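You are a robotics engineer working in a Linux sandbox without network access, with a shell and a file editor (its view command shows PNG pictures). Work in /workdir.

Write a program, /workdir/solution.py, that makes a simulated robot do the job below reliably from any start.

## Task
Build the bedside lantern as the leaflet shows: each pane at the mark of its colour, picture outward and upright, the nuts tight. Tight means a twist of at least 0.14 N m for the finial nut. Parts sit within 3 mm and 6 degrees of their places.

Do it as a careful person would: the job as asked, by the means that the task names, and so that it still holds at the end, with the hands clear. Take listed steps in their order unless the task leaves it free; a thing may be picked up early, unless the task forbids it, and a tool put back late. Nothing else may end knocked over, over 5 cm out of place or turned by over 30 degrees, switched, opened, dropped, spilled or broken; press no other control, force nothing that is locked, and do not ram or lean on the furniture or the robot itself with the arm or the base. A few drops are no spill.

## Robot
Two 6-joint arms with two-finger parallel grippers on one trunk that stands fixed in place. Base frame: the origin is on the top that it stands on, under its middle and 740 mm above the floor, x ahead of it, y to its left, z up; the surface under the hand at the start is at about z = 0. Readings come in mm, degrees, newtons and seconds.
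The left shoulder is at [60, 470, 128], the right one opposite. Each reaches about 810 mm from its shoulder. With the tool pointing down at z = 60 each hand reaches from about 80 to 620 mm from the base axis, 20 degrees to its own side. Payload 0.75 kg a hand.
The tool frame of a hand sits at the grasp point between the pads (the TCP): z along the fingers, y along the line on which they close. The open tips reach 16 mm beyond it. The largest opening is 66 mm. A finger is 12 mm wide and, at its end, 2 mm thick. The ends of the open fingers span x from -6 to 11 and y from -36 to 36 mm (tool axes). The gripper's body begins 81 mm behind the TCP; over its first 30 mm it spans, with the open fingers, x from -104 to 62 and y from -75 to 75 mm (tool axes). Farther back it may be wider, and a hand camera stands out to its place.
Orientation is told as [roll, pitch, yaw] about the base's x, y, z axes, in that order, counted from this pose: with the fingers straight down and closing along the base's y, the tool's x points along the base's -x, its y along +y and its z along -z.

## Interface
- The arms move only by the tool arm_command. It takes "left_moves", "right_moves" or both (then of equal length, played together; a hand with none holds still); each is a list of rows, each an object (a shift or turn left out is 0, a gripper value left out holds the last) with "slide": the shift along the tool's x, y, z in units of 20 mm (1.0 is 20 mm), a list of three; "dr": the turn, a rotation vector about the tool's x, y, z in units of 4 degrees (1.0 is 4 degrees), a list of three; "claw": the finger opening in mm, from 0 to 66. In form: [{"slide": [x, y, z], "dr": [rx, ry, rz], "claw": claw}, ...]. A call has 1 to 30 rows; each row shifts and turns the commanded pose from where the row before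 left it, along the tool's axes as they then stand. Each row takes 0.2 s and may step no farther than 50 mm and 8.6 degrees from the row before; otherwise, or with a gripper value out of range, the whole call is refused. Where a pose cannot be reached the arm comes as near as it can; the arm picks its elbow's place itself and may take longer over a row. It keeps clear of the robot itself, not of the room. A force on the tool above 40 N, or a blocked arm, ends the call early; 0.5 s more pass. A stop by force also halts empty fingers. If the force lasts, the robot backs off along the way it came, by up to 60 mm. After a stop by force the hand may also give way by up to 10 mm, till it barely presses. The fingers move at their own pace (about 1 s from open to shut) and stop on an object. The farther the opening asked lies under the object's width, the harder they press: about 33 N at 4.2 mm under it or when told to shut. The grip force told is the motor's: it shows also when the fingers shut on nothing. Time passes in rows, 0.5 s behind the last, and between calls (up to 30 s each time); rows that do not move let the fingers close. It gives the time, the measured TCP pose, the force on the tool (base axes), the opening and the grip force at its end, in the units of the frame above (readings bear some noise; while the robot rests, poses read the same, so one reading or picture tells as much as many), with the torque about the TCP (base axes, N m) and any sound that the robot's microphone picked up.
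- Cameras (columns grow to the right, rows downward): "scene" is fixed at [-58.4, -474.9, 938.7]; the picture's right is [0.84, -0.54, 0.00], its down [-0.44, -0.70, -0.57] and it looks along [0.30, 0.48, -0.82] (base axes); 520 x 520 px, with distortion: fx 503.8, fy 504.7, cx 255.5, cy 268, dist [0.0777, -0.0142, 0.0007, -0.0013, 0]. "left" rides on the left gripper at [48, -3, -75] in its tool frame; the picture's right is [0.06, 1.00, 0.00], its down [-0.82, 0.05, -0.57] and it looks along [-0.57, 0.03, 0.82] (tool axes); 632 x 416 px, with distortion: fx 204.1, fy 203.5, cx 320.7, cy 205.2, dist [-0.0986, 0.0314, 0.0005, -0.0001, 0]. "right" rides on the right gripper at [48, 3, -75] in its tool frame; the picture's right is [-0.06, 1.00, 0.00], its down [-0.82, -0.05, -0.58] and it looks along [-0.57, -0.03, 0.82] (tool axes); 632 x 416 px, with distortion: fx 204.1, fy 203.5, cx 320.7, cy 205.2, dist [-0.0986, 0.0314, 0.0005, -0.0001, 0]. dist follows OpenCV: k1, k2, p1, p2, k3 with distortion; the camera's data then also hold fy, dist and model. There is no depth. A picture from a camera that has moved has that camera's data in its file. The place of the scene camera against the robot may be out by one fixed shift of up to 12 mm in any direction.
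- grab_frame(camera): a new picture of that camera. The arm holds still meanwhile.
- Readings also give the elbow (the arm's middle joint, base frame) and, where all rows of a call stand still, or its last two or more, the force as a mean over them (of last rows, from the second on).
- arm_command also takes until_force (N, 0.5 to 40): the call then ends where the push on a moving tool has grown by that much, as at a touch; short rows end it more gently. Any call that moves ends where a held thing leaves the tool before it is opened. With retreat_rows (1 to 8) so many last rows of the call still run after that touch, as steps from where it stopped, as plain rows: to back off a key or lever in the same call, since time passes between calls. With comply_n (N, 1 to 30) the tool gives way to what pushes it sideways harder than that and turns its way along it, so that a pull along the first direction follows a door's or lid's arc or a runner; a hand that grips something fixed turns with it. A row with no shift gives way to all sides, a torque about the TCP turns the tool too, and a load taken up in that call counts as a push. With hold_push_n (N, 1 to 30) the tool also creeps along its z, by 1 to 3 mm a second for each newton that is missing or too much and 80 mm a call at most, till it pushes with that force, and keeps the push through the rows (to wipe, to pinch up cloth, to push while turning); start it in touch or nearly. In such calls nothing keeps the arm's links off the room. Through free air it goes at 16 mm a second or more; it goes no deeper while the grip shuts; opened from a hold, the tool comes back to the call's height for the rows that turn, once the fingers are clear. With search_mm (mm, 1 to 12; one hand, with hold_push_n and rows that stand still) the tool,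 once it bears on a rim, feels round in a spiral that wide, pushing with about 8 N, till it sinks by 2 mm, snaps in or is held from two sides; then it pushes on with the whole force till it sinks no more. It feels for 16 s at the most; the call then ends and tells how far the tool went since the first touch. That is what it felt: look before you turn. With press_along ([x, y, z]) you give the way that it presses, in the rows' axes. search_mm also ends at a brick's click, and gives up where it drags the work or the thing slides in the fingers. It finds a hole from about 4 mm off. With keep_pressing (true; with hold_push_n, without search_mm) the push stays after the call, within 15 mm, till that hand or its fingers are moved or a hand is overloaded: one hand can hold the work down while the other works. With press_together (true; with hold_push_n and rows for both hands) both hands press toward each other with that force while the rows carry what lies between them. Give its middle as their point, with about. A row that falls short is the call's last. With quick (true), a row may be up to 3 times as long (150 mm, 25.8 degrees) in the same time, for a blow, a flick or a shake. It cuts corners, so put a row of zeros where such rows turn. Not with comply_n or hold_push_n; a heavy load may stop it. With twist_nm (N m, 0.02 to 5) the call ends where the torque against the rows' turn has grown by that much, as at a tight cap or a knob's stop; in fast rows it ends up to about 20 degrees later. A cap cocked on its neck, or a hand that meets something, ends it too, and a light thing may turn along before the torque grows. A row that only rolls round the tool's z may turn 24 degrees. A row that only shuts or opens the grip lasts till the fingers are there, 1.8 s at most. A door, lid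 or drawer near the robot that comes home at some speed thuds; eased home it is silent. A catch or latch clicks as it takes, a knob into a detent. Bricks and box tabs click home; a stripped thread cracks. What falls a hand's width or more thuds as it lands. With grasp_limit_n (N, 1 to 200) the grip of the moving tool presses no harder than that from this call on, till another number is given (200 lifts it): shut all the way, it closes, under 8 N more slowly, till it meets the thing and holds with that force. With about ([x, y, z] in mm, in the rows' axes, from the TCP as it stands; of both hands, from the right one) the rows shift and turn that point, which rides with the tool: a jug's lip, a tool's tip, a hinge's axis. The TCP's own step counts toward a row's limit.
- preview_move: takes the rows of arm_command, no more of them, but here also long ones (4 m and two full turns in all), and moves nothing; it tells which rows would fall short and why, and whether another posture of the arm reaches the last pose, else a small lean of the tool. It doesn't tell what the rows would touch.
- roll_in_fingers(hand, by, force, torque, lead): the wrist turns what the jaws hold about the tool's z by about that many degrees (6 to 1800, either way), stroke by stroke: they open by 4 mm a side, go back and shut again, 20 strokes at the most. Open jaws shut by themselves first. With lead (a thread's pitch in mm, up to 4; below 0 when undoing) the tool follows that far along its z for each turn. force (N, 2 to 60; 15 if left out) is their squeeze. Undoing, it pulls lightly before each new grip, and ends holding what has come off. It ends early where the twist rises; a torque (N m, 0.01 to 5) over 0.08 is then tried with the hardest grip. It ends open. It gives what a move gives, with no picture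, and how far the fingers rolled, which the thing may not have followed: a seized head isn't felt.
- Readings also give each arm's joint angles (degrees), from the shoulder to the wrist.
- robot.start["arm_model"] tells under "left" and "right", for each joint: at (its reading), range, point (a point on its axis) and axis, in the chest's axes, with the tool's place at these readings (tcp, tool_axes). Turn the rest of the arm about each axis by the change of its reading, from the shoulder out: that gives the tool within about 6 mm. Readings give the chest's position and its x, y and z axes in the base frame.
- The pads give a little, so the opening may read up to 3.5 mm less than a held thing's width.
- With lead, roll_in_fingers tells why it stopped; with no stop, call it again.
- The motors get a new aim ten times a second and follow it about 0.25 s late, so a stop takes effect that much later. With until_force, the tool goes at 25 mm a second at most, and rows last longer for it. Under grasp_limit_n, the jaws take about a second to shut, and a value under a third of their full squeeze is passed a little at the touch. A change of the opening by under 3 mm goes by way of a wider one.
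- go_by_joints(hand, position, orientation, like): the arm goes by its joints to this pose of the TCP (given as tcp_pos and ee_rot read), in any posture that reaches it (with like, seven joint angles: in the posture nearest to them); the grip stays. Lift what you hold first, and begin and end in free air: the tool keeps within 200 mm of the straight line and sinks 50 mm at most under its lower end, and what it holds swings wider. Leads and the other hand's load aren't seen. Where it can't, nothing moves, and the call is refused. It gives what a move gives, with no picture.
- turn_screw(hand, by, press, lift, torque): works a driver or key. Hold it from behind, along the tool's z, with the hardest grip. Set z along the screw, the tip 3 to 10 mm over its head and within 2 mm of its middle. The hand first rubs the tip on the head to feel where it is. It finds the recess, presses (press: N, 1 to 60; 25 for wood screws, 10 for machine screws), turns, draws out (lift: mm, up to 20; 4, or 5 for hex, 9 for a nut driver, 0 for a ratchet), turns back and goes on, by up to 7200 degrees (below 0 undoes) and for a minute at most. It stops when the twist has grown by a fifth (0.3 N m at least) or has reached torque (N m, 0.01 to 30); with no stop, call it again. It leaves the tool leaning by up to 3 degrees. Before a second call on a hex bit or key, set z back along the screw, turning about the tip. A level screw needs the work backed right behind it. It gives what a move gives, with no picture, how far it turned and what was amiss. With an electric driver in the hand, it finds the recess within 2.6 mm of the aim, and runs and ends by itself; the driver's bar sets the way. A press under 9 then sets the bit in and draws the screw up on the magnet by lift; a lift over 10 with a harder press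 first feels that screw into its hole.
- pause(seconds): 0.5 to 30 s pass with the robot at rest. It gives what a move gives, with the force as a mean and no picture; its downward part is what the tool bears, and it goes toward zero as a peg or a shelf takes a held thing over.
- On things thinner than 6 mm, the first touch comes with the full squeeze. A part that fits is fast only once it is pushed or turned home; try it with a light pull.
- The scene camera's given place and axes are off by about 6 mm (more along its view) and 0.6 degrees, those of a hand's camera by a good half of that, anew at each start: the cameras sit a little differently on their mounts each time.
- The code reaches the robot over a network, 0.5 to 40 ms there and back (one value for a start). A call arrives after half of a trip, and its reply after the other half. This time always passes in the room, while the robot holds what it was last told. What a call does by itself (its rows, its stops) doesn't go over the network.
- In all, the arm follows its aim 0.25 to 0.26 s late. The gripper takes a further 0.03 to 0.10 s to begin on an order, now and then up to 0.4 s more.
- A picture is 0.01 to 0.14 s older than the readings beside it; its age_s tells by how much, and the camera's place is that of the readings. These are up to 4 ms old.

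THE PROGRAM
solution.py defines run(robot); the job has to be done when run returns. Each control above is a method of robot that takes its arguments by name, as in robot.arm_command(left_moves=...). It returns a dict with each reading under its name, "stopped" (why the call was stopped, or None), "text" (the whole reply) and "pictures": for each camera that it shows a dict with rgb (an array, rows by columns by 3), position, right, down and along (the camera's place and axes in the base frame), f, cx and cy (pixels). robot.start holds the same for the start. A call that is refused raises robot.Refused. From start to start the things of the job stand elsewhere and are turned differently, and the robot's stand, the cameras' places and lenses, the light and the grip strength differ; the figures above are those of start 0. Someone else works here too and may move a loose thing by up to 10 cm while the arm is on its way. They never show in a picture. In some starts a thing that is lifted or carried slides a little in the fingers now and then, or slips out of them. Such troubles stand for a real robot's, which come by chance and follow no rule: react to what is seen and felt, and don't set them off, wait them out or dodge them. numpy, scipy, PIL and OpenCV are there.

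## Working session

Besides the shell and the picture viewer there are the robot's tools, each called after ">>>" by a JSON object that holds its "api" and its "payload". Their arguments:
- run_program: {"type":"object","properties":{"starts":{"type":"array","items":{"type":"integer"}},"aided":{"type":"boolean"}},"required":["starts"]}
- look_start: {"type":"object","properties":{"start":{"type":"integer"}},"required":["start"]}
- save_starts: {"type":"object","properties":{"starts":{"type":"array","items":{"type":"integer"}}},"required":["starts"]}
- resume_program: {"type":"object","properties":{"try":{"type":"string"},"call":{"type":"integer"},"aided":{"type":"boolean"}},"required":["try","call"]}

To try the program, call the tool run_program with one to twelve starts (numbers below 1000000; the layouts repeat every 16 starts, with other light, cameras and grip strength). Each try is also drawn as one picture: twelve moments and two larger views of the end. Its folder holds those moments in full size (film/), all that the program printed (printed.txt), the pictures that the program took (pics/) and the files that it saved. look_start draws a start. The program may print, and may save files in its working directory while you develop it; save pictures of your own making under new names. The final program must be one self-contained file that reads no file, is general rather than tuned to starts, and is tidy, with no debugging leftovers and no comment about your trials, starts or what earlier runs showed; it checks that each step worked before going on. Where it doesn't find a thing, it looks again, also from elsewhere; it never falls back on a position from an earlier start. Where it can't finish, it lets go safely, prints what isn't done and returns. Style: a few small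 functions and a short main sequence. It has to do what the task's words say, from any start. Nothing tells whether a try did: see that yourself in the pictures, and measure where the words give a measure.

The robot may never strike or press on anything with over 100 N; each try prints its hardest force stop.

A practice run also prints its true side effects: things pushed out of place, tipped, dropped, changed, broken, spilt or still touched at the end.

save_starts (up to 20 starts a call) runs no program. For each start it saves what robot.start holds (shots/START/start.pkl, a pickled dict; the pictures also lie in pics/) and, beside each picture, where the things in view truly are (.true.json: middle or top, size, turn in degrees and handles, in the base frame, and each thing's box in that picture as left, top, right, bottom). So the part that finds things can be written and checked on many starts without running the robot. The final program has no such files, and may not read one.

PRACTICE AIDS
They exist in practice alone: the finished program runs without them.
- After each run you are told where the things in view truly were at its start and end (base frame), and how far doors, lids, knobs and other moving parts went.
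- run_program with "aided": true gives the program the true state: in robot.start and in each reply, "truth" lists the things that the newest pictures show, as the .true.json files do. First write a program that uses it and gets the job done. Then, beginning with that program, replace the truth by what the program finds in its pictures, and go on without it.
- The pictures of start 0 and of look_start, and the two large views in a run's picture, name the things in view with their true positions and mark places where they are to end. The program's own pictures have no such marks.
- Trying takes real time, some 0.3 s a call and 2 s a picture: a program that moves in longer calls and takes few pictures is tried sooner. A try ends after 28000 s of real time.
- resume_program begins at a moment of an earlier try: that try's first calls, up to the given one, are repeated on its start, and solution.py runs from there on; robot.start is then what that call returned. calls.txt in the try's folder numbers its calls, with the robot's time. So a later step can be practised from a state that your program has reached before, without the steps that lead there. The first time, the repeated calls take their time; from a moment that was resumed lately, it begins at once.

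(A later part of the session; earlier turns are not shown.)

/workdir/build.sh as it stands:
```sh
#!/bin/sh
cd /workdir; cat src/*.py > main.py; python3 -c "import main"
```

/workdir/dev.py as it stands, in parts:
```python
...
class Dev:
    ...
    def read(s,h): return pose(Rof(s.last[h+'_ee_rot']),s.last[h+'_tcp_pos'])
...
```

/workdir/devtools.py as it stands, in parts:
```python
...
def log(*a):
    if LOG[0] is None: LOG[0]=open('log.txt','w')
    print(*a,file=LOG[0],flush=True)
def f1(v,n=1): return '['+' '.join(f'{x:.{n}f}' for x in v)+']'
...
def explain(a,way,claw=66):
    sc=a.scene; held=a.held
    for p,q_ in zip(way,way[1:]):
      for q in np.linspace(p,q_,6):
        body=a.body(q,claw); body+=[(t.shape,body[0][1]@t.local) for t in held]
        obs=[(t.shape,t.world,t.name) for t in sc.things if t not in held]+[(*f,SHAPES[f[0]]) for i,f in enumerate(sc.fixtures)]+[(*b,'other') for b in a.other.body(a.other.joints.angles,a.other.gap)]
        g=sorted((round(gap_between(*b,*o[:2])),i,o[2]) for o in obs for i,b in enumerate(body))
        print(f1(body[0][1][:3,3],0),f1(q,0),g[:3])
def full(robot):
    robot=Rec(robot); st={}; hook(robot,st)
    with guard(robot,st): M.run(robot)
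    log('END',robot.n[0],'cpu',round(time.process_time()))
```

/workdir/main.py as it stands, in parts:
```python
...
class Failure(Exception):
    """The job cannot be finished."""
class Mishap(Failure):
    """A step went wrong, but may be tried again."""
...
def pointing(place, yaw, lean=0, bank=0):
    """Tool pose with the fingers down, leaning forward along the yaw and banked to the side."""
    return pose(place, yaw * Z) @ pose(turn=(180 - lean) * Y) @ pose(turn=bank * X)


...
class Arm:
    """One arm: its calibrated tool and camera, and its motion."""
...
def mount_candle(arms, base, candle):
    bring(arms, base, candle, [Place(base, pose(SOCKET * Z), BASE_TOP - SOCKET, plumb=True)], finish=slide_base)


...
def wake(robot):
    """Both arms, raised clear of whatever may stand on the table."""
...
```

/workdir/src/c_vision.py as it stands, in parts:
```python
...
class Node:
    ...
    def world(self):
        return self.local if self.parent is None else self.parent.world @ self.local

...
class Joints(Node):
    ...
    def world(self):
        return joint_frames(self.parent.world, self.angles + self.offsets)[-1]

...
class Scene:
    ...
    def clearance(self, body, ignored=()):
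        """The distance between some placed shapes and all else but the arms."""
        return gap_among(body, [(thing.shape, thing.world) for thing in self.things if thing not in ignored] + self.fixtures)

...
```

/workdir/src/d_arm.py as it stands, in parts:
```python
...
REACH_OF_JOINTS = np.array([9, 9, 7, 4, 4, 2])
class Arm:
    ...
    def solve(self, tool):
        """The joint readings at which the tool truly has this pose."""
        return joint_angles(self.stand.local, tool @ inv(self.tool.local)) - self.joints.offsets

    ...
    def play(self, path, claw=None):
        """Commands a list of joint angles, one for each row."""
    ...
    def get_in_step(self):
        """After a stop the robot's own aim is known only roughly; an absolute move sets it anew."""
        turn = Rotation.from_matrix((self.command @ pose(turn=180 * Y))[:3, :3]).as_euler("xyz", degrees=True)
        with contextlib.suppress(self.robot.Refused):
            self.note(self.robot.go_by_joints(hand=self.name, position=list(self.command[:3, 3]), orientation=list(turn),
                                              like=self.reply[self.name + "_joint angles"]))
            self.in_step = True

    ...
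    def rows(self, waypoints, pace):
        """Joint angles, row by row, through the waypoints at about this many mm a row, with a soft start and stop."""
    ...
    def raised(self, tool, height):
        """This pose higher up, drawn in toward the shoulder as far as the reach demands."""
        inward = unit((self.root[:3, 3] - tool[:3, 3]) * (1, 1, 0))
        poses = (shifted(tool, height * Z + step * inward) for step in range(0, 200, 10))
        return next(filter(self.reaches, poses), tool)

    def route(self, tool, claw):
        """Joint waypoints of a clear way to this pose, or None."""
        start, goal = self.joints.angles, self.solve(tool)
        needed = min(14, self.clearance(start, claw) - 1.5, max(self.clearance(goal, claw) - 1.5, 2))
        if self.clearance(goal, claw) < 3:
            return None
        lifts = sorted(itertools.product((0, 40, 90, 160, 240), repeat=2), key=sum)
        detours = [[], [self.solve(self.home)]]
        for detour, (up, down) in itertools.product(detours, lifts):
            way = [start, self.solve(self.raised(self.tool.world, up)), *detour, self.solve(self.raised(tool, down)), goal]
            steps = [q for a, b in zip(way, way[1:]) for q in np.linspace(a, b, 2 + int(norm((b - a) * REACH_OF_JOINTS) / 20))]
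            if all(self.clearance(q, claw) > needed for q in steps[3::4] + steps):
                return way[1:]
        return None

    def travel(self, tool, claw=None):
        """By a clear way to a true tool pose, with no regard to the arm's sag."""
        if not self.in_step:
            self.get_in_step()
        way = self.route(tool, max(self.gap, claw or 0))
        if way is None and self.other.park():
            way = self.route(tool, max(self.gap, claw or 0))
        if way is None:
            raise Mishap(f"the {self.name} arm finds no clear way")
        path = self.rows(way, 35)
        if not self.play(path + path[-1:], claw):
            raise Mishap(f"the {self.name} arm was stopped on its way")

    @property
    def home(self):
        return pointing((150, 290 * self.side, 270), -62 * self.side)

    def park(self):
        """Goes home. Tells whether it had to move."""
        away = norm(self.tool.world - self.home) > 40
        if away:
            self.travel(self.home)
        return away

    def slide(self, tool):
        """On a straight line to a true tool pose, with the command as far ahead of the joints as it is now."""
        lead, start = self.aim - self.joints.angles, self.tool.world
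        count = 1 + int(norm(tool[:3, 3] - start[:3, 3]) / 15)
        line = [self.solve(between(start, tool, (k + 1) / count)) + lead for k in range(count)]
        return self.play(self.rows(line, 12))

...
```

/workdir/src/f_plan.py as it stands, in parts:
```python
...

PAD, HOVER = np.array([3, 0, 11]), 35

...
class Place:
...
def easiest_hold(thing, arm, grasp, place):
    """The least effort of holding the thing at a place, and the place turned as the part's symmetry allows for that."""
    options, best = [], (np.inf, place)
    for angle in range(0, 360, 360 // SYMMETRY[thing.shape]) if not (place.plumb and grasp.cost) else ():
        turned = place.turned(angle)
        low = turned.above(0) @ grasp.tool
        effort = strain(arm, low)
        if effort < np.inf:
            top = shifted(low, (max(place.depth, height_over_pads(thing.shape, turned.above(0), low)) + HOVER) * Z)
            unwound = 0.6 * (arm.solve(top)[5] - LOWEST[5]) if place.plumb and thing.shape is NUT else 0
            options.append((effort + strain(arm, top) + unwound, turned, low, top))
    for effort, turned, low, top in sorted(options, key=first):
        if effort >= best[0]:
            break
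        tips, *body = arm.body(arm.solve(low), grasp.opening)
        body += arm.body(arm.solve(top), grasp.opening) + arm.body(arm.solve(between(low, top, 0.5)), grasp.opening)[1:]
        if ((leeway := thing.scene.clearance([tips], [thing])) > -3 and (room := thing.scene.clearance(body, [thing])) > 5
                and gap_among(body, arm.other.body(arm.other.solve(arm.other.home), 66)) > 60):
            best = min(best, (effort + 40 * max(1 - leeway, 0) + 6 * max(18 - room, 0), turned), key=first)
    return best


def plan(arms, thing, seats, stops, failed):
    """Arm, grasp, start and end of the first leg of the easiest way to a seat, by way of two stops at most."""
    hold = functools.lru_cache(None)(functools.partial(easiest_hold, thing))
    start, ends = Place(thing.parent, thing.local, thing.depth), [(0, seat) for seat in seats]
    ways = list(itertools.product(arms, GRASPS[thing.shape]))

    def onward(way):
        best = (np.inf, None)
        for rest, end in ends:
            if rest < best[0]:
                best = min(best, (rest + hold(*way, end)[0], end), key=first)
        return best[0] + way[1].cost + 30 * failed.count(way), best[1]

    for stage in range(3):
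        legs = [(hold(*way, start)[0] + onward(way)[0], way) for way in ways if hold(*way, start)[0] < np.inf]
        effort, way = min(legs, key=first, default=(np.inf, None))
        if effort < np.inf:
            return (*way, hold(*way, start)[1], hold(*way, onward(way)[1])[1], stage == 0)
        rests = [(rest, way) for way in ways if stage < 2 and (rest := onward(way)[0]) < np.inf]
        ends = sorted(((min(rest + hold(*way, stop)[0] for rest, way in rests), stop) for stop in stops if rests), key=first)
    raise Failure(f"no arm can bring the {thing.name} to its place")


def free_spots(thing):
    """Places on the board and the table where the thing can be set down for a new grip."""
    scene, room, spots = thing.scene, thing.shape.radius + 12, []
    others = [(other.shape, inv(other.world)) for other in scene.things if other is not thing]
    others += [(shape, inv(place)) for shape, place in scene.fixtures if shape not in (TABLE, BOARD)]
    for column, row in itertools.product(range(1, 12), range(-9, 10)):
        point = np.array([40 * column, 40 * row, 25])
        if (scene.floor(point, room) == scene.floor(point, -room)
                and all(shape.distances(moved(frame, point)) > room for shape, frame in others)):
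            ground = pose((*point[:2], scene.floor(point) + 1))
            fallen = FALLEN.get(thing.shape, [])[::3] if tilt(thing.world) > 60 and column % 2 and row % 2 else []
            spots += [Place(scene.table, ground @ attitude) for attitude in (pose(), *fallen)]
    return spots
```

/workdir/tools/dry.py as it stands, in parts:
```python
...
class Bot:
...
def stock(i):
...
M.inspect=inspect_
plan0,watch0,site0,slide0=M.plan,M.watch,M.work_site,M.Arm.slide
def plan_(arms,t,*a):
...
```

```bash
cd /workdir && sed -i 's/arm.other.home), 66)) > 60/arm.other.home), 66)) > 40/' src/f_plan.py && ./build.sh; export OMP_NUM_THREADS=1; (timeout 550 python3 tools/dry.py 12 2 14 > /tmp/d0.txt 2>&1 & timeout 550 python3 tools/dry.py 7 8 15 13 > /tmp/d1.txt 2>&1; wait; cat /tmp/d0.txt /tmp/d1.txt)
```

```text
12 cand:l-90/92>[350 57 29]lie(20s) cand:r+40/48>[160 -240 10](6s) cand:r-0/0 site[225 0][0 0] post:l-30/97 post:l-30/71 post:l-10/8 post:l+10/8 yell:l-10/34>[170 0 31] yell:r-10/6 gree:l+10/54 red:l-10/6 blue:l-0/16 fram:r-0/0 nut:r-0/62 nut:r-0/33 nut:r-0/5>[167 0 156](4s) nut:l-0/38 nut:r-0/5>[167 0 156](4s) nut:l-0/38 roof:r-15/0 | The lantern is built.  1130 calls 1326s cpu 73s
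2 cand:r-50/7>[40 200 1](30s) cand:l-0/0 site[261 15][0 0] post:l-30/94 post:l-20/18 post:l-10/12 post:l-0/7 gree:l+40/166 blue:l-10/43 yell:l-10/4 red:l-0/16 fram:r-0/0 nut:r-0/35 nut:r-0/51 nut:r-20/0>[80 120 1](6s) nut:r-0/23>[203 15 156](6s) nut:l-0/36 nut:r-20/0>[80 120 1](6s) nut:r-0/23>[203 15 156](7s) nut:l-0/39 roof:r-15/3 | Trying again: the right arm finds no clear way. Trying again: the right arm finds no clear way. The lantern is built.  1130 calls 1346s cpu 102s
14 cand:r-40/6>[40 200 1](7s) cand:r+40/27>[40 -200 1](7s) cand:r-0/0 site[242 0][40 0] post:l-20/15>[164 -23 27] post:r-10/1 post:l-20/13 post:l-20/11 post:l-0/5 blue:l+20/192 gree:l-20/74 red:l-10/15 yell:l-10/1 fram:r-0/0 nut:r-0/33 nut:r-0/33 nut:r-20/0>[187 27 156](7s) nut:l-0/33 nut:r-20/0>[187 27 156](7s) nut:l-0/73 roof:r-15/11 | Trying again: the right arm finds no clear way. The lantern is built.  1144 calls 1370s cpu 65s
7 cand:r-0/0 site[244 -11][0 0] post:l-30/100 post:l-10/0>[179 31 27] post:r-20/11 post:l-10/9 post:l+10/25 yell:l-10/50>[190 -22 31] yell:r-10/0 gree:l-10/49 red:l-10/22 blue:l-0/22 fram:r-0/0 nut:r-0/114 nut:r-0/49 nut:r-0/78 nut:r-40/6>[232 46 156](5s) nut:l-0/35 roof:r-15/0 | The lantern is built.  1102 calls 1264s cpu 41s
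8 cand:l-0/4 site[240 9][-112 -24] post:l-30/82 post:l-30/64 post:l-10/0 post:l-0/11 blue:l-10/25>[186 -1 31] blue:r-10/14 red:l-10/33 gree:l-10/9 yell:l-0/8 fram:r-0/0 nut:r-0/33 nut:r-0/51 nut:r-0/6>[183 -2 156](8s) nut:l-0/42 nut:r-0/6>[183 -2 156](8s) nut:l-0/42 roof:r+30/7 | The lantern is built.  1095 calls 1264s cpu 49s
15 cand:r-0/34 site[250 -8][56 -16] post:l-10/5>[177 19 27] post:r-20/9 post:l-30/84 post:l-10/5 post:l-10/3 yell:l-10/56>[200 -31 31] yell:r-10/1 red:l-10/34 gree:l-10/43 blue:l-0/16 fram:r-0/0 nut:r-0/33 nut:r-0/55 nut:r-0/65 nut:r-20/0>[225 45 156](7s) nut:l-0/33 roof:r-15/0 | The lantern is built.  1109 calls 1281s cpu 39s
13 cand:r-0/12 site[245 1][72 8] post:l-20/18>[174 -31 27] post:r-10/0 post:l-20/14 post:l-20/12 post:l-0/6 blue:l+20/195 red:l+20/85 gree:l-10/3 yell:l-10/24 fram:r-0/0 nut:r-0/34 nut:r-0/34 nut:r-140/0>[436 -47 24]lie(90s) nut:l+70/29>[190 22 156](12s) nut:l-0/32 nut:r+20/14>[190 22 156](7s) nut:l-0/62 roof:r-15/10 | The lantern is built.  1120 calls 1327s cpu 139s
```

```bash
cd /workdir && python3 - <<'E'
def sub(f,a,b):
    s=open(f).read(); assert s.count(a)==1,(f,a,s.count(a)); open(f,'w').write(s.replace(a,b))
f='src/f_plan.py'
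s=open(f).read(); a=s.index('    for stage in range(3):'); b=s.index('def free_spots')
s=s[:a]+'''    legs = [(np.inf,)]
    for stage in range(3):
        for way in ways:
            if hold(*way, start)[0] < np.inf:
                effort, end = onward(way)
                legs.append((effort + hold(*way, start)[0] + REGRIP * stage, way, end))
        if stage == 2 or min(legs, key=first)[0] < REGRIP * (stage + 1.3):
            break
        rests = [(rest, way) for way in ways if (rest := onward(way)[0]) < np.inf]
        ends = sorted(((min(rest + hold(*way, stop)[0] for rest, way in rests), stop) for stop in stops if rests), key=first)
    if min(legs, key=first)[0] == np.inf:
        raise Failure(f"no arm can bring the {thing.name} to its place")
    _, way, end = min(legs, key=first)
    return (*way, hold(*way, start)[1], hold(*way, end)[1], end in seats)


'''+s[b:]; open(f,'w').write(s)
sub(f,'PAD, HOVER = np.array([3, 0, 11]), 35','PAD, HOVER, REGRIP = np.array([3, 0, 11]), 35, 90')
s=open('tools/dry.py').read()
s=s.replace("M.plan,M.watch,","""route0=M.Arm.route
def route_(a,T,claw):
    r=route0(a,T,claw)
    if r is None and 'watch' not in sys._getframe(1).f_code.co_name:
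        OUT.append('NOWAY'+a.name[0]+sys._getframe(2).f_code.co_name+f1(a.tool.world[:3,3],0)+f1(T[:3,3],0)+'%.0f/%.0f'%(a.clearance(a.joints.angles,claw),a.clearance(a.solve(T),claw)))
    return r
M.Arm.route=route_
M.plan,M.watch,""");open('tools/dry.py','w').write(s)
E
./build.sh; export OMP_NUM_THREADS=1; (timeout 550 python3 tools/dry.py 2 > /tmp/d0.txt 2>&1 & timeout 550 python3 tools/dry.py 14 > /tmp/d1.txt 2>&1; wait; cat /tmp/d0.txt /tmp/d1.txt)
```

```text
Traceback (most recent call last):
  File "/workdir/tools/dry.py", line 48, in <module>
    plan0,watch0,site0,slide0=route0=M.Arm.route
    ^^^^^^^^^^^^^^^^^^^^^^^^^
TypeError: cannot unpack non-iterable function object
Traceback (most recent call last):
  File "/workdir/tools/dry.py", line 48, in <module>
    plan0,watch0,site0,slide0=route0=M.Arm.route
    ^^^^^^^^^^^^^^^^^^^^^^^^^
TypeError: cannot unpack non-iterable function object
```

```bash
cd /workdir && python3 - <<'E'
s=open('tools/dry.py').read()
a=s.index('route0=M.Arm.route'); b=s.index('M.plan,M.watch,',a)
s=s[:a]+s[b:]; open('tools/dry.py','w').write(s)
E
export OMP_NUM_THREADS=1; (timeout 550 python3 tools/dry.py 2 > /tmp/d0.txt 2>&1 & timeout 550 python3 tools/dry.py 14 > /tmp/d1.txt 2>&1; wait; cat /tmp/d0.txt /tmp/d1.txt)
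```

```text
2 cand:r-50/7>[40 200 1](28s) NOWAYlphotos_of[150 290 270][74 221 131]30/-39 cand:l-0/0 site[261 15][0 0] post:l-30/94 post:l-20/18 post:l-10/12 post:l-0/7 gree:l-10/18>[206 15 31] gree:r-10/34 blue:l-10/43 yell:l-10/4 red:l-0/16 fram:r-0/0 nut:r-0/35 nut:r-0/51 nut:r-20/0>[80 120 1](6s) NOWAYrset_down[410 -284 66][80 118 58]21/25 nut:r-0/23>[203 15 156](6s) nut:l-0/36 nut:r-20/0>[80 120 1](6s) NOWAYrset_down[469 -287 66][80 118 58]28/25 nut:r-0/23>[203 15 156](6s) nut:l-0/39 roof:r-15/3 | Trying again: the right arm finds no clear way. Trying again: the right arm finds no clear way. The lantern is built.  1162 calls 1380s cpu 99s
14 cand:r-40/6>[40 200 1](6s) NOWAYrset_down[480 50 75][41 195 67]36/31 NOWAYlphotos_of[194 37 291][487 66 146]32/-49 NOWAYrpark[480 50 107][150 -290 270]25/36 cand:r+40/27>[40 -200 1](5s) cand:r-0/0 site[242 0][40 0] post:l-20/15>[164 -23 27] post:r-10/1 post:l-20/13 post:l-20/11 post:l-0/5 blue:l-10/19>[189 26 31] blue:r-10/22 gree:l-20/74 red:l-10/15 yell:l-10/1 fram:r-0/0 nut:r-0/33 nut:r-0/33 nut:r-20/0>[187 27 156](7s) nut:l-0/33 nut:r-20/0>[187 27 156](7s) nut:l-0/73 roof:r-15/11 | Trying again: the right arm finds no clear way. The lantern is built.  1179 calls 1415s cpu 60s
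```

```bash
cd /workdir && python3 - <<'E'
def sub(f,a,b):
    s=open(f).read(); assert s.count(a)==1,(f,a,s.count(a)); open(f,'w').write(s.replace(a,b))
sub('src/f_plan.py','range(1, 12), range(-9, 10)','range(3, 12), range(-9, 10)')
f='src/d_arm.py'
s=open(f).read(); a=s.index('    def route('); b=s.index('    def slide(')
s=s[:a]+'''    def route(self, tool, claw):
        """Joint waypoints of a clear way to this pose, or None."""
        start, goal = self.joints.angles, self.solve(tool)
        needed = min(14, self.clearance(start, claw) - 1.5, max(self.clearance(goal, claw) - 1.5, 2))
        if self.clearance(goal, claw) < 3:
            return None

        @functools.cache
        def clear(a, b):
            steps = list(np.linspace(a, b, 2 + int(norm(np.subtract(b, a) * REACH_OF_JOINTS) / 20)))
            return all(self.clearance(angles, claw) > needed for angles in steps[3::4] + steps)

        lifts = sorted(itertools.product((0, 40, 90, 160, 240), repeat=2), key=sum)
        detours = [[], [self.home], *([pointing((x, y * self.side, 300), -60 * self.side, 30)] for x in (280, 400) for y in (150, 0))]
        for detour, (up, down) in itertools.product(detours, lifts):
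            way = [start, *map(self.solve, (self.raised(self.tool.world, up), *detour, self.raised(tool, down))), goal]
            if all(clear(tuple(a), tuple(b)) for a, b in itertools.pairwise(way)):
                return way[1:]
        return None

    def try_travel(self, tool, claw=None):
        """By a clear way to a true tool pose, with no regard to the arm's sag. Tells if there was a way."""
        if not self.in_step:
            self.get_in_step()
        way = self.route(tool, max(self.gap, claw or 0))
        if way and not self.play([*self.rows(way, 35), way[-1]], claw):
            raise Mishap(f"the {self.name} arm was stopped on its way")
        return bool(way)

    def travel(self, tool, claw=None):
        """Goes to a pose, and to that end sends the arms home if they are in each other's way."""
        for mover in (self.other, self, self.other, self):
            if self.try_travel(tool, claw):
                return
            if mover.away:
                mover.try_travel(mover.home)
        raise Mishap(f"the {self.name} arm finds no clear way")

    @property
    def home(self):
        return pointing((150, 290 * self.side, 270), -62 * self.side)

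    @property
    def away(self):
        return norm(self.tool.world - self.home) > 40

    def park(self):
        if self.away:
            self.travel(self.home)

'''+s[b:]; open(f,'w').write(s)
s=open('tools/dry.py').read().replace('sys._getframe(2).f_code.co_name','sys._getframe(3).f_code.co_name');open('tools/dry.py','w').write(s)
E
./build.sh; export OMP_NUM_THREADS=1; (timeout 550 python3 tools/dry.py 2 12 > /tmp/d0.txt 2>&1 & timeout 550 python3 tools/dry.py 14 3 > /tmp/d1.txt 2>&1; wait; cat /tmp/d0.txt /tmp/d1.txt)
```

```text
2 cand:r+40/14>[120 -200 1](17s) cand:r-0/5 site[261 15][0 0] post:l-30/94 post:l-20/18 post:l-10/12 post:l-0/7 gree:l-10/18>[206 15 31] gree:r-10/34 blue:l-10/43 yell:l-10/4 red:l-0/16 fram:r-0/0 nut:r-0/35 nut:r-0/51 nut:r-20/0>[203 15 156](4s) nut:l-0/36 nut:r-20/0>[203 15 156](4s) nut:l-0/39 roof:r-15/3 | The lantern is built.  1108 calls 1285s cpu 56s
12 cand:l-90/92>[350 57 29]lie(19s) cand:r+40/48>[160 -240 10](6s) cand:r-0/0 site[225 0][0 0] post:l-30/97 post:l-30/71 post:l-10/8 post:l+10/8 yell:l-10/34>[170 0 31] yell:r-10/6 gree:l+10/54 red:l-10/6 blue:l-0/16 fram:r-0/0 nut:r-0/62 nut:r-0/33 nut:r-0/5>[167 0 156](3s) nut:l-0/38 nut:r-0/5>[167 0 156](3s) nut:l-0/38 roof:r-15/0 | The lantern is built.  1130 calls 1326s cpu 67s
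14 cand:r-40/10>[400 -80 10](4s) cand:r-0/0 site[242 0][40 0] post:l-20/15>[164 -23 27] post:r-10/1 post:l-20/13 post:l-20/11 post:l-0/5 blue:l-10/19>[189 26 31] blue:r-10/22 gree:l-20/74 red:l-10/15 yell:l-10/1 fram:r-0/0 nut:r-0/33 nut:r-0/33 nut:r-20/0>[187 27 156](4s) nut:l-0/33 nut:r-20/0>[187 27 156](4s) nut:l-0/73 roof:r-15/11 | The lantern is built.  1150 calls 1358s cpu 44s
3 cand:l-20/0>[120 -120 1](5s) NOWAYrphotos_of[150 -290 270][87 -143 131]39/-51 NOWAYlphotos_of[120 -119 100][150 290 270]27/56 NOWAYrphotos_of[150 -290 270][87 -143 131]39/-51 NOWAYrphotos_of[150 -290 270][87 -143 131]39/-51 NOWAYlphotos_of[120 -119 100][150 290 270]27/56 NOWAYrphotos_of[150 -290 270][87 -143 131]39/-51 NOWAYlpark[120 -119 100][150 290 270]27/56 NOWAYlpark[120 -119 100][150 290 270]27/56 NOWAYlpark[120 -119 100][150 290 270]27/56 NOWAYlpark[120 -119 100][150 290 270]27/56 NOWAYlpark[120 -119 100][150 290 270]27/56 NOWAYlpark[120 -119 100][150 290 270]27/56 | Stopped: the right arm finds no clear way. Not done: candle, posts, panes, top frame, nuts, roof.  48 calls 91s cpu 9s
```

```bash
cd /workdir && export OMP_NUM_THREADS=1; cat > /tmp/l3.py <<'E'
import sys; sys.path[:0]=['/workdir','/workdir/tools']
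import dry
from dry import *
dry.OUT=[]
b=Bot(3); arms=M.wake(b); base,parts=stock(3)(arms)
try: M.mount_candle(arms,base,parts[0])
except Failure as e: print(e)
a=arms[0]
for up in (0,90,240):
    print(up); explain(a,[a.joints.angles,a.solve(a.raised(a.tool.world,up)),a.solve(a.home)],54)
E
python3 /tmp/l3.py
```

```text
the right arm finds no clear way
0
[120 -119 100] [-82 49 48 -9 64 26] [(27, 0, 'candle'), (40, 1, 'MAST'), (45, 1, 'base')]
[120 -119 100] [-82 49 48 -9 64 26] [(27, 0, 'candle'), (40, 1, 'MAST'), (45, 1, 'base')]
[120 -119 100] [-82 49 48 -9 64 26] [(27, 0, 'candle'), (40, 1, 'MAST'), (45, 1, 'base')]
[120 -119 100] [-82 49 48 -9 64 26] [(27, 0, 'candle'), (40, 1, 'MAST'), (45, 1, 'base')]
[120 -119 100] [-82 49 48 -9 64 26] [(27, 0, 'candle'), (40, 1, 'MAST'), (45, 1, 'base')]
[120 -119 100] [-82 49 48 -9 64 26] [(27, 0, 'candle'), (40, 1, 'MAST'), (45, 1, 'base')]
[120 -119 100] [-82 49 48 -9 64 26] [(27, 0, 'candle'), (40, 1, 'MAST'), (45, 1, 'base')]
[148 -51 163] [-78 36 58 -7 71 21] [(43, 1, 'other'), (50, 1, 'base'), (55, 1, 'other')]
[166 28 212] [-74 22 68 -5 78 15] [(52, 1, 'base'), (60, 0, 'base'), (60, 1, 'other')]
[172 115 247] [-71 9 78 -3 85 10] [(60, 0, 'base'), (67, 2, 'ARM_FOOT'), (78, 0, 'post')]
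[166 204 266] [-67 -5 88 -2 93 4] [(51, 2, 'BOARD'), (52, 2, 'ARM_FOOT'), (97, 0, 'post')]
[150 290 270] [-63 -18 98 0 100 -1] [(56, 0, 'ARM_FOOT'), (56, 0, 'RACKS'), (70, 1, 'RACKS')]
90
[120 -119 100] [-82 49 48 -9 64 26] [(27, 0, 'candle'), (40, 1, 'MAST'), (45, 1, 'base')]
[120 -121 118] [-82 49 45 -9 68 25] [(39, 0, 'candle'), (47, 1, 'other'), (49, 1, 'base')]
[120 -123 136] [-82 49 41 -8 71 25] [(35, 1, 'other'), (50, 1, 'other'), (52, 1, 'MAST')]
[120 -123 155] [-82 50 38 -8 75 24] [(35, 1, 'other'), (46, 1, 'other'), (52, 2, 'base')]
[120 -121 173] [-82 50 34 -8 78 24] [(34, 1, 'other'), (39, 1, 'other'), (54, 1, 'base')]
[120 -119 190] [-82 50 30 -8 82 23] [(31, 1, 'other'), (36, 1, 'other'), (51, 0, 'other')]
[120 -119 190] [-82 50 30 -8 82 23] [(31, 1, 'other'), (36, 1, 'other'), (51, 0, 'other')]
[149 -50 235] [-78 36 44 -6 85 18] [(34, 1, 'other'), (71, 1, 'other'), (77, 0, 'base')]
[166 31 267] [-74 23 57 -5 89 13] [(54, 0, 'base'), (54, 2, 'RACKS'), (58, 1, 'other')]
[172 118 284] [-71 9 71 -3 93 8] [(80, 2, 'ARM_FOOT'), (88, 0, 'base'), (103, 2, 'RACKS')]
[166 206 285] [-67 -4 85 -2 96 4] [(56, 2, 'BOARD'), (59, 2, 'ARM_FOOT'), (115, 0, 'post')]
[150 290 270] [-63 -18 98 0 100 -1] [(56, 0, 'ARM_FOOT'), (56, 0, 'RACKS'), (70, 1, 'RACKS')]
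240
[120 -119 100] [-82 49 48 -9 64 26] [(27, 0, 'candle'), (40, 1, 'MAST'), (45, 1, 'base')]
[119 -113 151] [-81 47 43 -9 72 25] [(39, 1, 'other'), (53, 1, 'base'), (55, 1, 'MAST')]
[118 -100 201] [-81 44 38 -8 79 24] [(43, 1, 'other'), (52, 1, 'other'), (56, 0, 'base')]
[116 -82 250] [-81 41 33 -8 87 23] [(47, 1, 'other'), (55, 1, 'other'), (57, 0, 'other')]
[114 -59 296] [-81 39 28 -8 95 22] [(58, 1, 'RACKS'), (58, 1, 'other'), (74, 0, 'other')]
[111 -30 340] [-81 36 23 -8 102 21] [(50, 2, 'RACKS'), (57, 0, 'RACKS'), (61, 0, 'other')]
[111 -30 340] [-81 36 23 -8 102 21] [(50, 2, 'RACKS'), (57, 0, 'RACKS'), (61, 0, 'other')]
[136 26 347] [-77 25 38 -7 102 16] [(72, 1, 'other'), (79, 2, 'RACKS'), (89, 1, 'RACKS')]
[152 88 343] [-74 15 53 -5 101 12] [(83, 1, 'RACKS'), (106, 2, 'ARM_FOOT'), (109, 2, 'RACKS')]
[160 155 329] [-70 4 68 -3 101 8] [(77, 1, 'RACKS'), (86, 2, 'ARM_FOOT'), (138, 2, 'RACKS')]
[159 223 305] [-67 -7 83 -2 100 3] [(62, 2, 'ARM_FOOT'), (72, 1, 'RACKS'), (72, 2, 'BOARD')]
[150 290 270] [-63 -18 98 0 100 -1] [(56, 0, 'ARM_FOOT'), (56, 0, 'RACKS'), (70, 1, 'RACKS')]
```

```bash
cd /workdir && python3 - <<'E'
def sub(f,a,b):
    s=open(f).read(); assert s.count(a)==1,(f,a,s.count(a)); open(f,'w').write(s.replace(a,b))
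f='src/d_arm.py'
sub(f,'pointing((150, 290 * self.side, 270), -62 * self.side)','pointing((135, 345 * self.side, 280), -60 * self.side)')
sub(f,'''        needed = min(14, self.clearance(start, claw) - 1.5, max(self.clearance(goal, claw) - 1.5, 2))
        if self.clearance(goal, claw) < 3:
            return None

        @functools.cache
        def clear(a, b):''','''        if self.clearance(goal, claw) < 3:
            return None
        at_ends = min(self.clearance(start, claw), self.clearance(goal, claw)) - 1.5

        @functools.cache
        def clear(a, b, needed):''')
sub(f,'''        for detour, (up, down) in itertools.product(detours, lifts):''','''        for margin, detour, (up, down) in itertools.product((14, 6), detours, lifts):''')
sub(f,'clear(tuple(a), tuple(b)) for','clear(tuple(a), tuple(b), min(margin, at_ends)) for')
sub('src/f_plan.py','arm.other.home), 66)) > 40','arm.other.home), 66)) > 48')
E
./build.sh; export OMP_NUM_THREADS=1; (timeout 550 python3 tools/dry.py 3 7 5 > /tmp/d0.txt 2>&1 & timeout 550 python3 tools/dry.py 10 11 15 > /tmp/d1.txt 2>&1; wait; cat /tmp/d0.txt /tmp/d1.txt)
```

```text
3 cand:l-20/0>[120 -120 1](4s) NOWAYrphotos_of[135 -345 280][87 -143 131]34/-51 cand:r-0/13 site[229 8][-96 8] post:l-0/3>[174 63 27] post:r-20/28 post:l-20/17 post:l-10/6 post:l-0/3 yell:l-10/25>[174 8 31] yell:r-10/15 gree:l-10/46 red:l-10/3 blue:l-0/12 fram:r-0/0 nut:r-0/33 nut:r-0/38 nut:r-0/10>[171 8 156](4s) nut:l-0/34 nut:r-0/10>[171 8 156](4s) nut:l-0/35 roof:r-15/0 | The lantern is built.  1154 calls 1349s cpu 43s
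7 cand:r-0/0 site[244 -11][0 0] post:r-40/47 post:l-30/81 post:l-10/9 post:l+10/25 yell:l-10/50>[190 -22 31] yell:r-10/0 gree:l-10/49 red:l-10/22 blue:l-0/22 fram:r-0/0 nut:r-0/114 nut:r-0/49 nut:r-0/78 nut:r-40/6>[232 46 156](4s) nut:l-0/35 roof:r-15/0 | The lantern is built.  1066 calls 1220s cpu 34s
5 cand:l-0/20 site[227 26][-48 -24] post:l-20/36 post:l-20/6 post:l-10/6 post:l+10/9 yell:l-10/23>[177 29 31] yell:r-10/41 gree:l-10/32 red:l-10/0 blue:l-0/10 fram:r-0/0 nut:r-0/37 nut:r-0/50 nut:r-20/0>[174 29 156](4s) nut:l-0/33 nut:r-20/0>[174 29 156](4s) nut:l-0/33 roof:r-15/4 | The lantern is built.  1090 calls 1267s cpu 38s
10 cand:r-0/45 site[245 11][-136 24] post:l-20/13>[176 -24 27] post:r-10/6 post:l-20/9 post:l-20/6 post:l-0/2 blue:l-10/0>[193 28 31] blue:r-10/50 red:l+20/74 gree:l-10/0 yell:l-0/29 fram:r-0/0 nut:r-0/33 nut:r-0/34 nut:r-20/0>[190 29 156](4s) nut:l-0/34 nut:r-20/0>[190 29 156](4s) nut:l-0/47 roof:r-15/13 | The lantern is built.  1135 calls 1318s cpu 36s
11 cand:l-0/123 site[261 8][-64 8] post:l-20/28>[210 -48 27] post:r-20/4 post:l-20/24 post:l-20/0 post:l-0/10 yell:l-10/31>[210 7 31] yell:r-10/27 gree:l-10/56 red:l-10/9 blue:l+10/12 fram:r-0/0 nut:r-0/36 nut:r-0/48 nut:r-0/16>[207 7 156](4s) nut:l-0/41 nut:r-0/16>[207 7 156](4s) nut:l-0/48 roof:r-30/4 | The lantern is built.  1128 calls 1306s cpu 45s
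15 cand:r-0/34 site[250 -8][56 -16] post:l-30/81 post:l-30/84 post:l-10/5 post:l-10/3 yell:l-10/56>[200 -31 31] yell:r-10/1 red:l-10/34 gree:l-10/43 blue:l-0/16 fram:r-0/0 nut:r-0/33 nut:r-0/55 nut:r-0/65 nut:r-20/0>[225 45 156](4s) nut:l-0/33 roof:r-15/0 | The lantern is built.  1073 calls 1239s cpu 39s
```

>>> {"api": "run_program", "payload": {"starts": [0,3], "aided": true}}

```text
start 0: the program ran to its end; ended at 1227 s after 1260 calls; force stops 0; side effects: none; picture: runs/037_start0/film.png
truly, at the start (base frame, mm): lantern base middle [273.0, 27.0, 86.0], turned -102.0 degrees; battery candle middle [123.0, -88.0, 29.0], turned -31.0 degrees; corner post middle [225.0, 190.0, 69.0], turned -90.0 degrees; corner post middle [225.0, 256.0, 69.0], turned -90.0 degrees; corner post middle [225.0, 322.0, 69.0], turned -90.0 degrees; corner post middle [225.0, 388.0, 69.0], turned -90.0 degrees; lantern pane middle [443.0, 355.0, 67.0], turned -90.0 degrees; lantern pane middle [325.0, 220.0, 67.0], turned -90.0 degrees; lantern pane middle [323.0, 355.0, 67.0], turned -90.0 degrees; lantern pane middle [443.0, 220.0, 67.0], turned -90.0 degrees; top frame middle [410.0, -155.0, 25.0], turned -90.0 degrees; lantern roof middle [315.0, -412.0, 22.0], turned -30.0 degrees; finial nut middle [210.0, -181.0, 21.0], turned 118.0 degrees; finial nut middle [241.0, -264.0, 21.0], turned 110.0 degrees; finial nut middle [388.0, -286.0, 21.0], turned -164.0 degrees; finial nut middle [456.0, -323.0, 21.0], turned 27.0 degrees
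truly, at the end (base frame, mm): lantern base middle [269.0, 34.0, 86.0], turned -102.0 degrees; battery candle middle [268.0, 34.0, 56.0], turned -48.0 degrees; corner post middle [311.0, -31.0, 87.0], turned -101.0 degrees; corner post middle [203.0, -8.0, 87.0], turned -104.0 degrees; corner post middle [334.0, 77.0, 87.0], turned -104.0 degrees; corner post middle [227.0, 99.0, 87.0], turned 168.0 degrees; lantern pane middle [441.0, 355.0, 66.0], turned -90.0 degrees; lantern pane middle [256.0, -20.0, 89.0], turned -12.0 degrees; lantern pane middle [300.0, 354.0, 20.0], turned -92.0 degrees; lantern pane middle [442.0, 220.0, 66.0], turned -90.0 degrees; top frame middle [410.0, -155.0, 25.0], turned -90.0 degrees; lantern roof middle [315.0, -412.0, 22.0], turned -30.0 degrees; finial nut middle [210.0, -181.0, 21.0], turned 118.0 degrees; finial nut middle [241.0, -264.0, 21.0], turned 110.0 degrees; finial nut middle [388.0, -286.0, 21.0], turned -164.0 degrees; finial nut middle [456.0, -323.0, 21.0], turned 27.0 degrees
Trying again: the post does not go in.
Trying again: the post does not go in.
Trying again: the green pane does not go in.
Trying again: the green pane does not go in.
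Stopped: the green pane is not to be found. Not done: panes, top frame, nuts, roof.

start 3: the program ran to its end; ended at 601 s after 547 calls; force stops 0; side effects: none; picture: runs/037_start3/film.png
truly, at the start (base frame, mm): lantern base middle [325.0, 0.0, 86.0], turned -90.0 degrees; battery candle middle [89.0, 22.0, 29.0], turned 42.0 degrees; corner post middle [225.0, 140.0, 69.0], turned -90.0 degrees; corner post middle [225.0, 206.0, 69.0], turned -90.0 degrees; corner post middle [225.0, 272.0, 69.0], turned -90.0 degrees; corner post middle [225.0, 338.0, 69.0], turned -90.0 degrees; lantern pane middle [443.0, 305.0, 67.0], turned -90.0 degrees; lantern pane middle [323.0, 170.0, 67.0], turned -90.0 degrees; lantern pane middle [323.0, 305.0, 67.0], turned -90.0 degrees; lantern pane middle [443.0, 170.0, 67.0], turned -90.0 degrees; top frame middle [410.0, -205.0, 25.0], turned -90.0 degrees; lantern roof middle [526.0, -431.0, 22.0], turned -60.0 degrees; finial nut middle [301.0, -251.0, 21.0], turned -34.0 degrees; finial nut middle [329.0, -373.0, 21.0], turned 90.0 degrees; finial nut middle [411.0, -335.0, 21.0], turned 90.0 degrees; finial nut middle [535.0, -275.0, 12.0], turned -44.0 degrees
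truly, at the end (base frame, mm): lantern base middle [209.0, 7.0, 85.0], turned -87.0 degrees; battery candle middle [209.0, 8.0, 55.0], turned 26.0 degrees; corner post middle [266.0, -44.0, 87.0], turned -87.0 degrees; corner post middle [255.0, 267.0, 20.0], turned 178.0 degrees; corner post middle [225.0, 272.0, 69.0], turned -91.0 degrees; corner post middle [225.0, 338.0, 69.0], turned -90.0 degrees; lantern pane middle [441.0, 305.0, 66.0], turned -90.0 degrees; lantern pane middle [321.0, 170.0, 66.0], turned -90.0 degrees; lantern pane middle [328.0, 305.0, 67.0], turned -90.0 degrees; lantern pane middle [441.0, 170.0, 66.0], turned -90.0 degrees; top frame middle [410.0, -205.0, 25.0], turned -90.0 degrees; lantern roof middle [526.0, -431.0, 22.0], turned -60.0 degrees; finial nut middle [301.0, -251.0, 21.0], turned -34.0 degrees; finial nut middle [329.0, -373.0, 21.0], turned 90.0 degrees; finial nut middle [411.0, -335.0, 21.0], turned 90.0 degrees; finial nut middle [535.0, -275.0, 12.0], turned -44.0 degrees
Trying again: the base is not where it was.
Trying again: the post does not go in.
Stopped: the post is not to be found. Not done: posts, panes, top frame, nuts, roof.
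```

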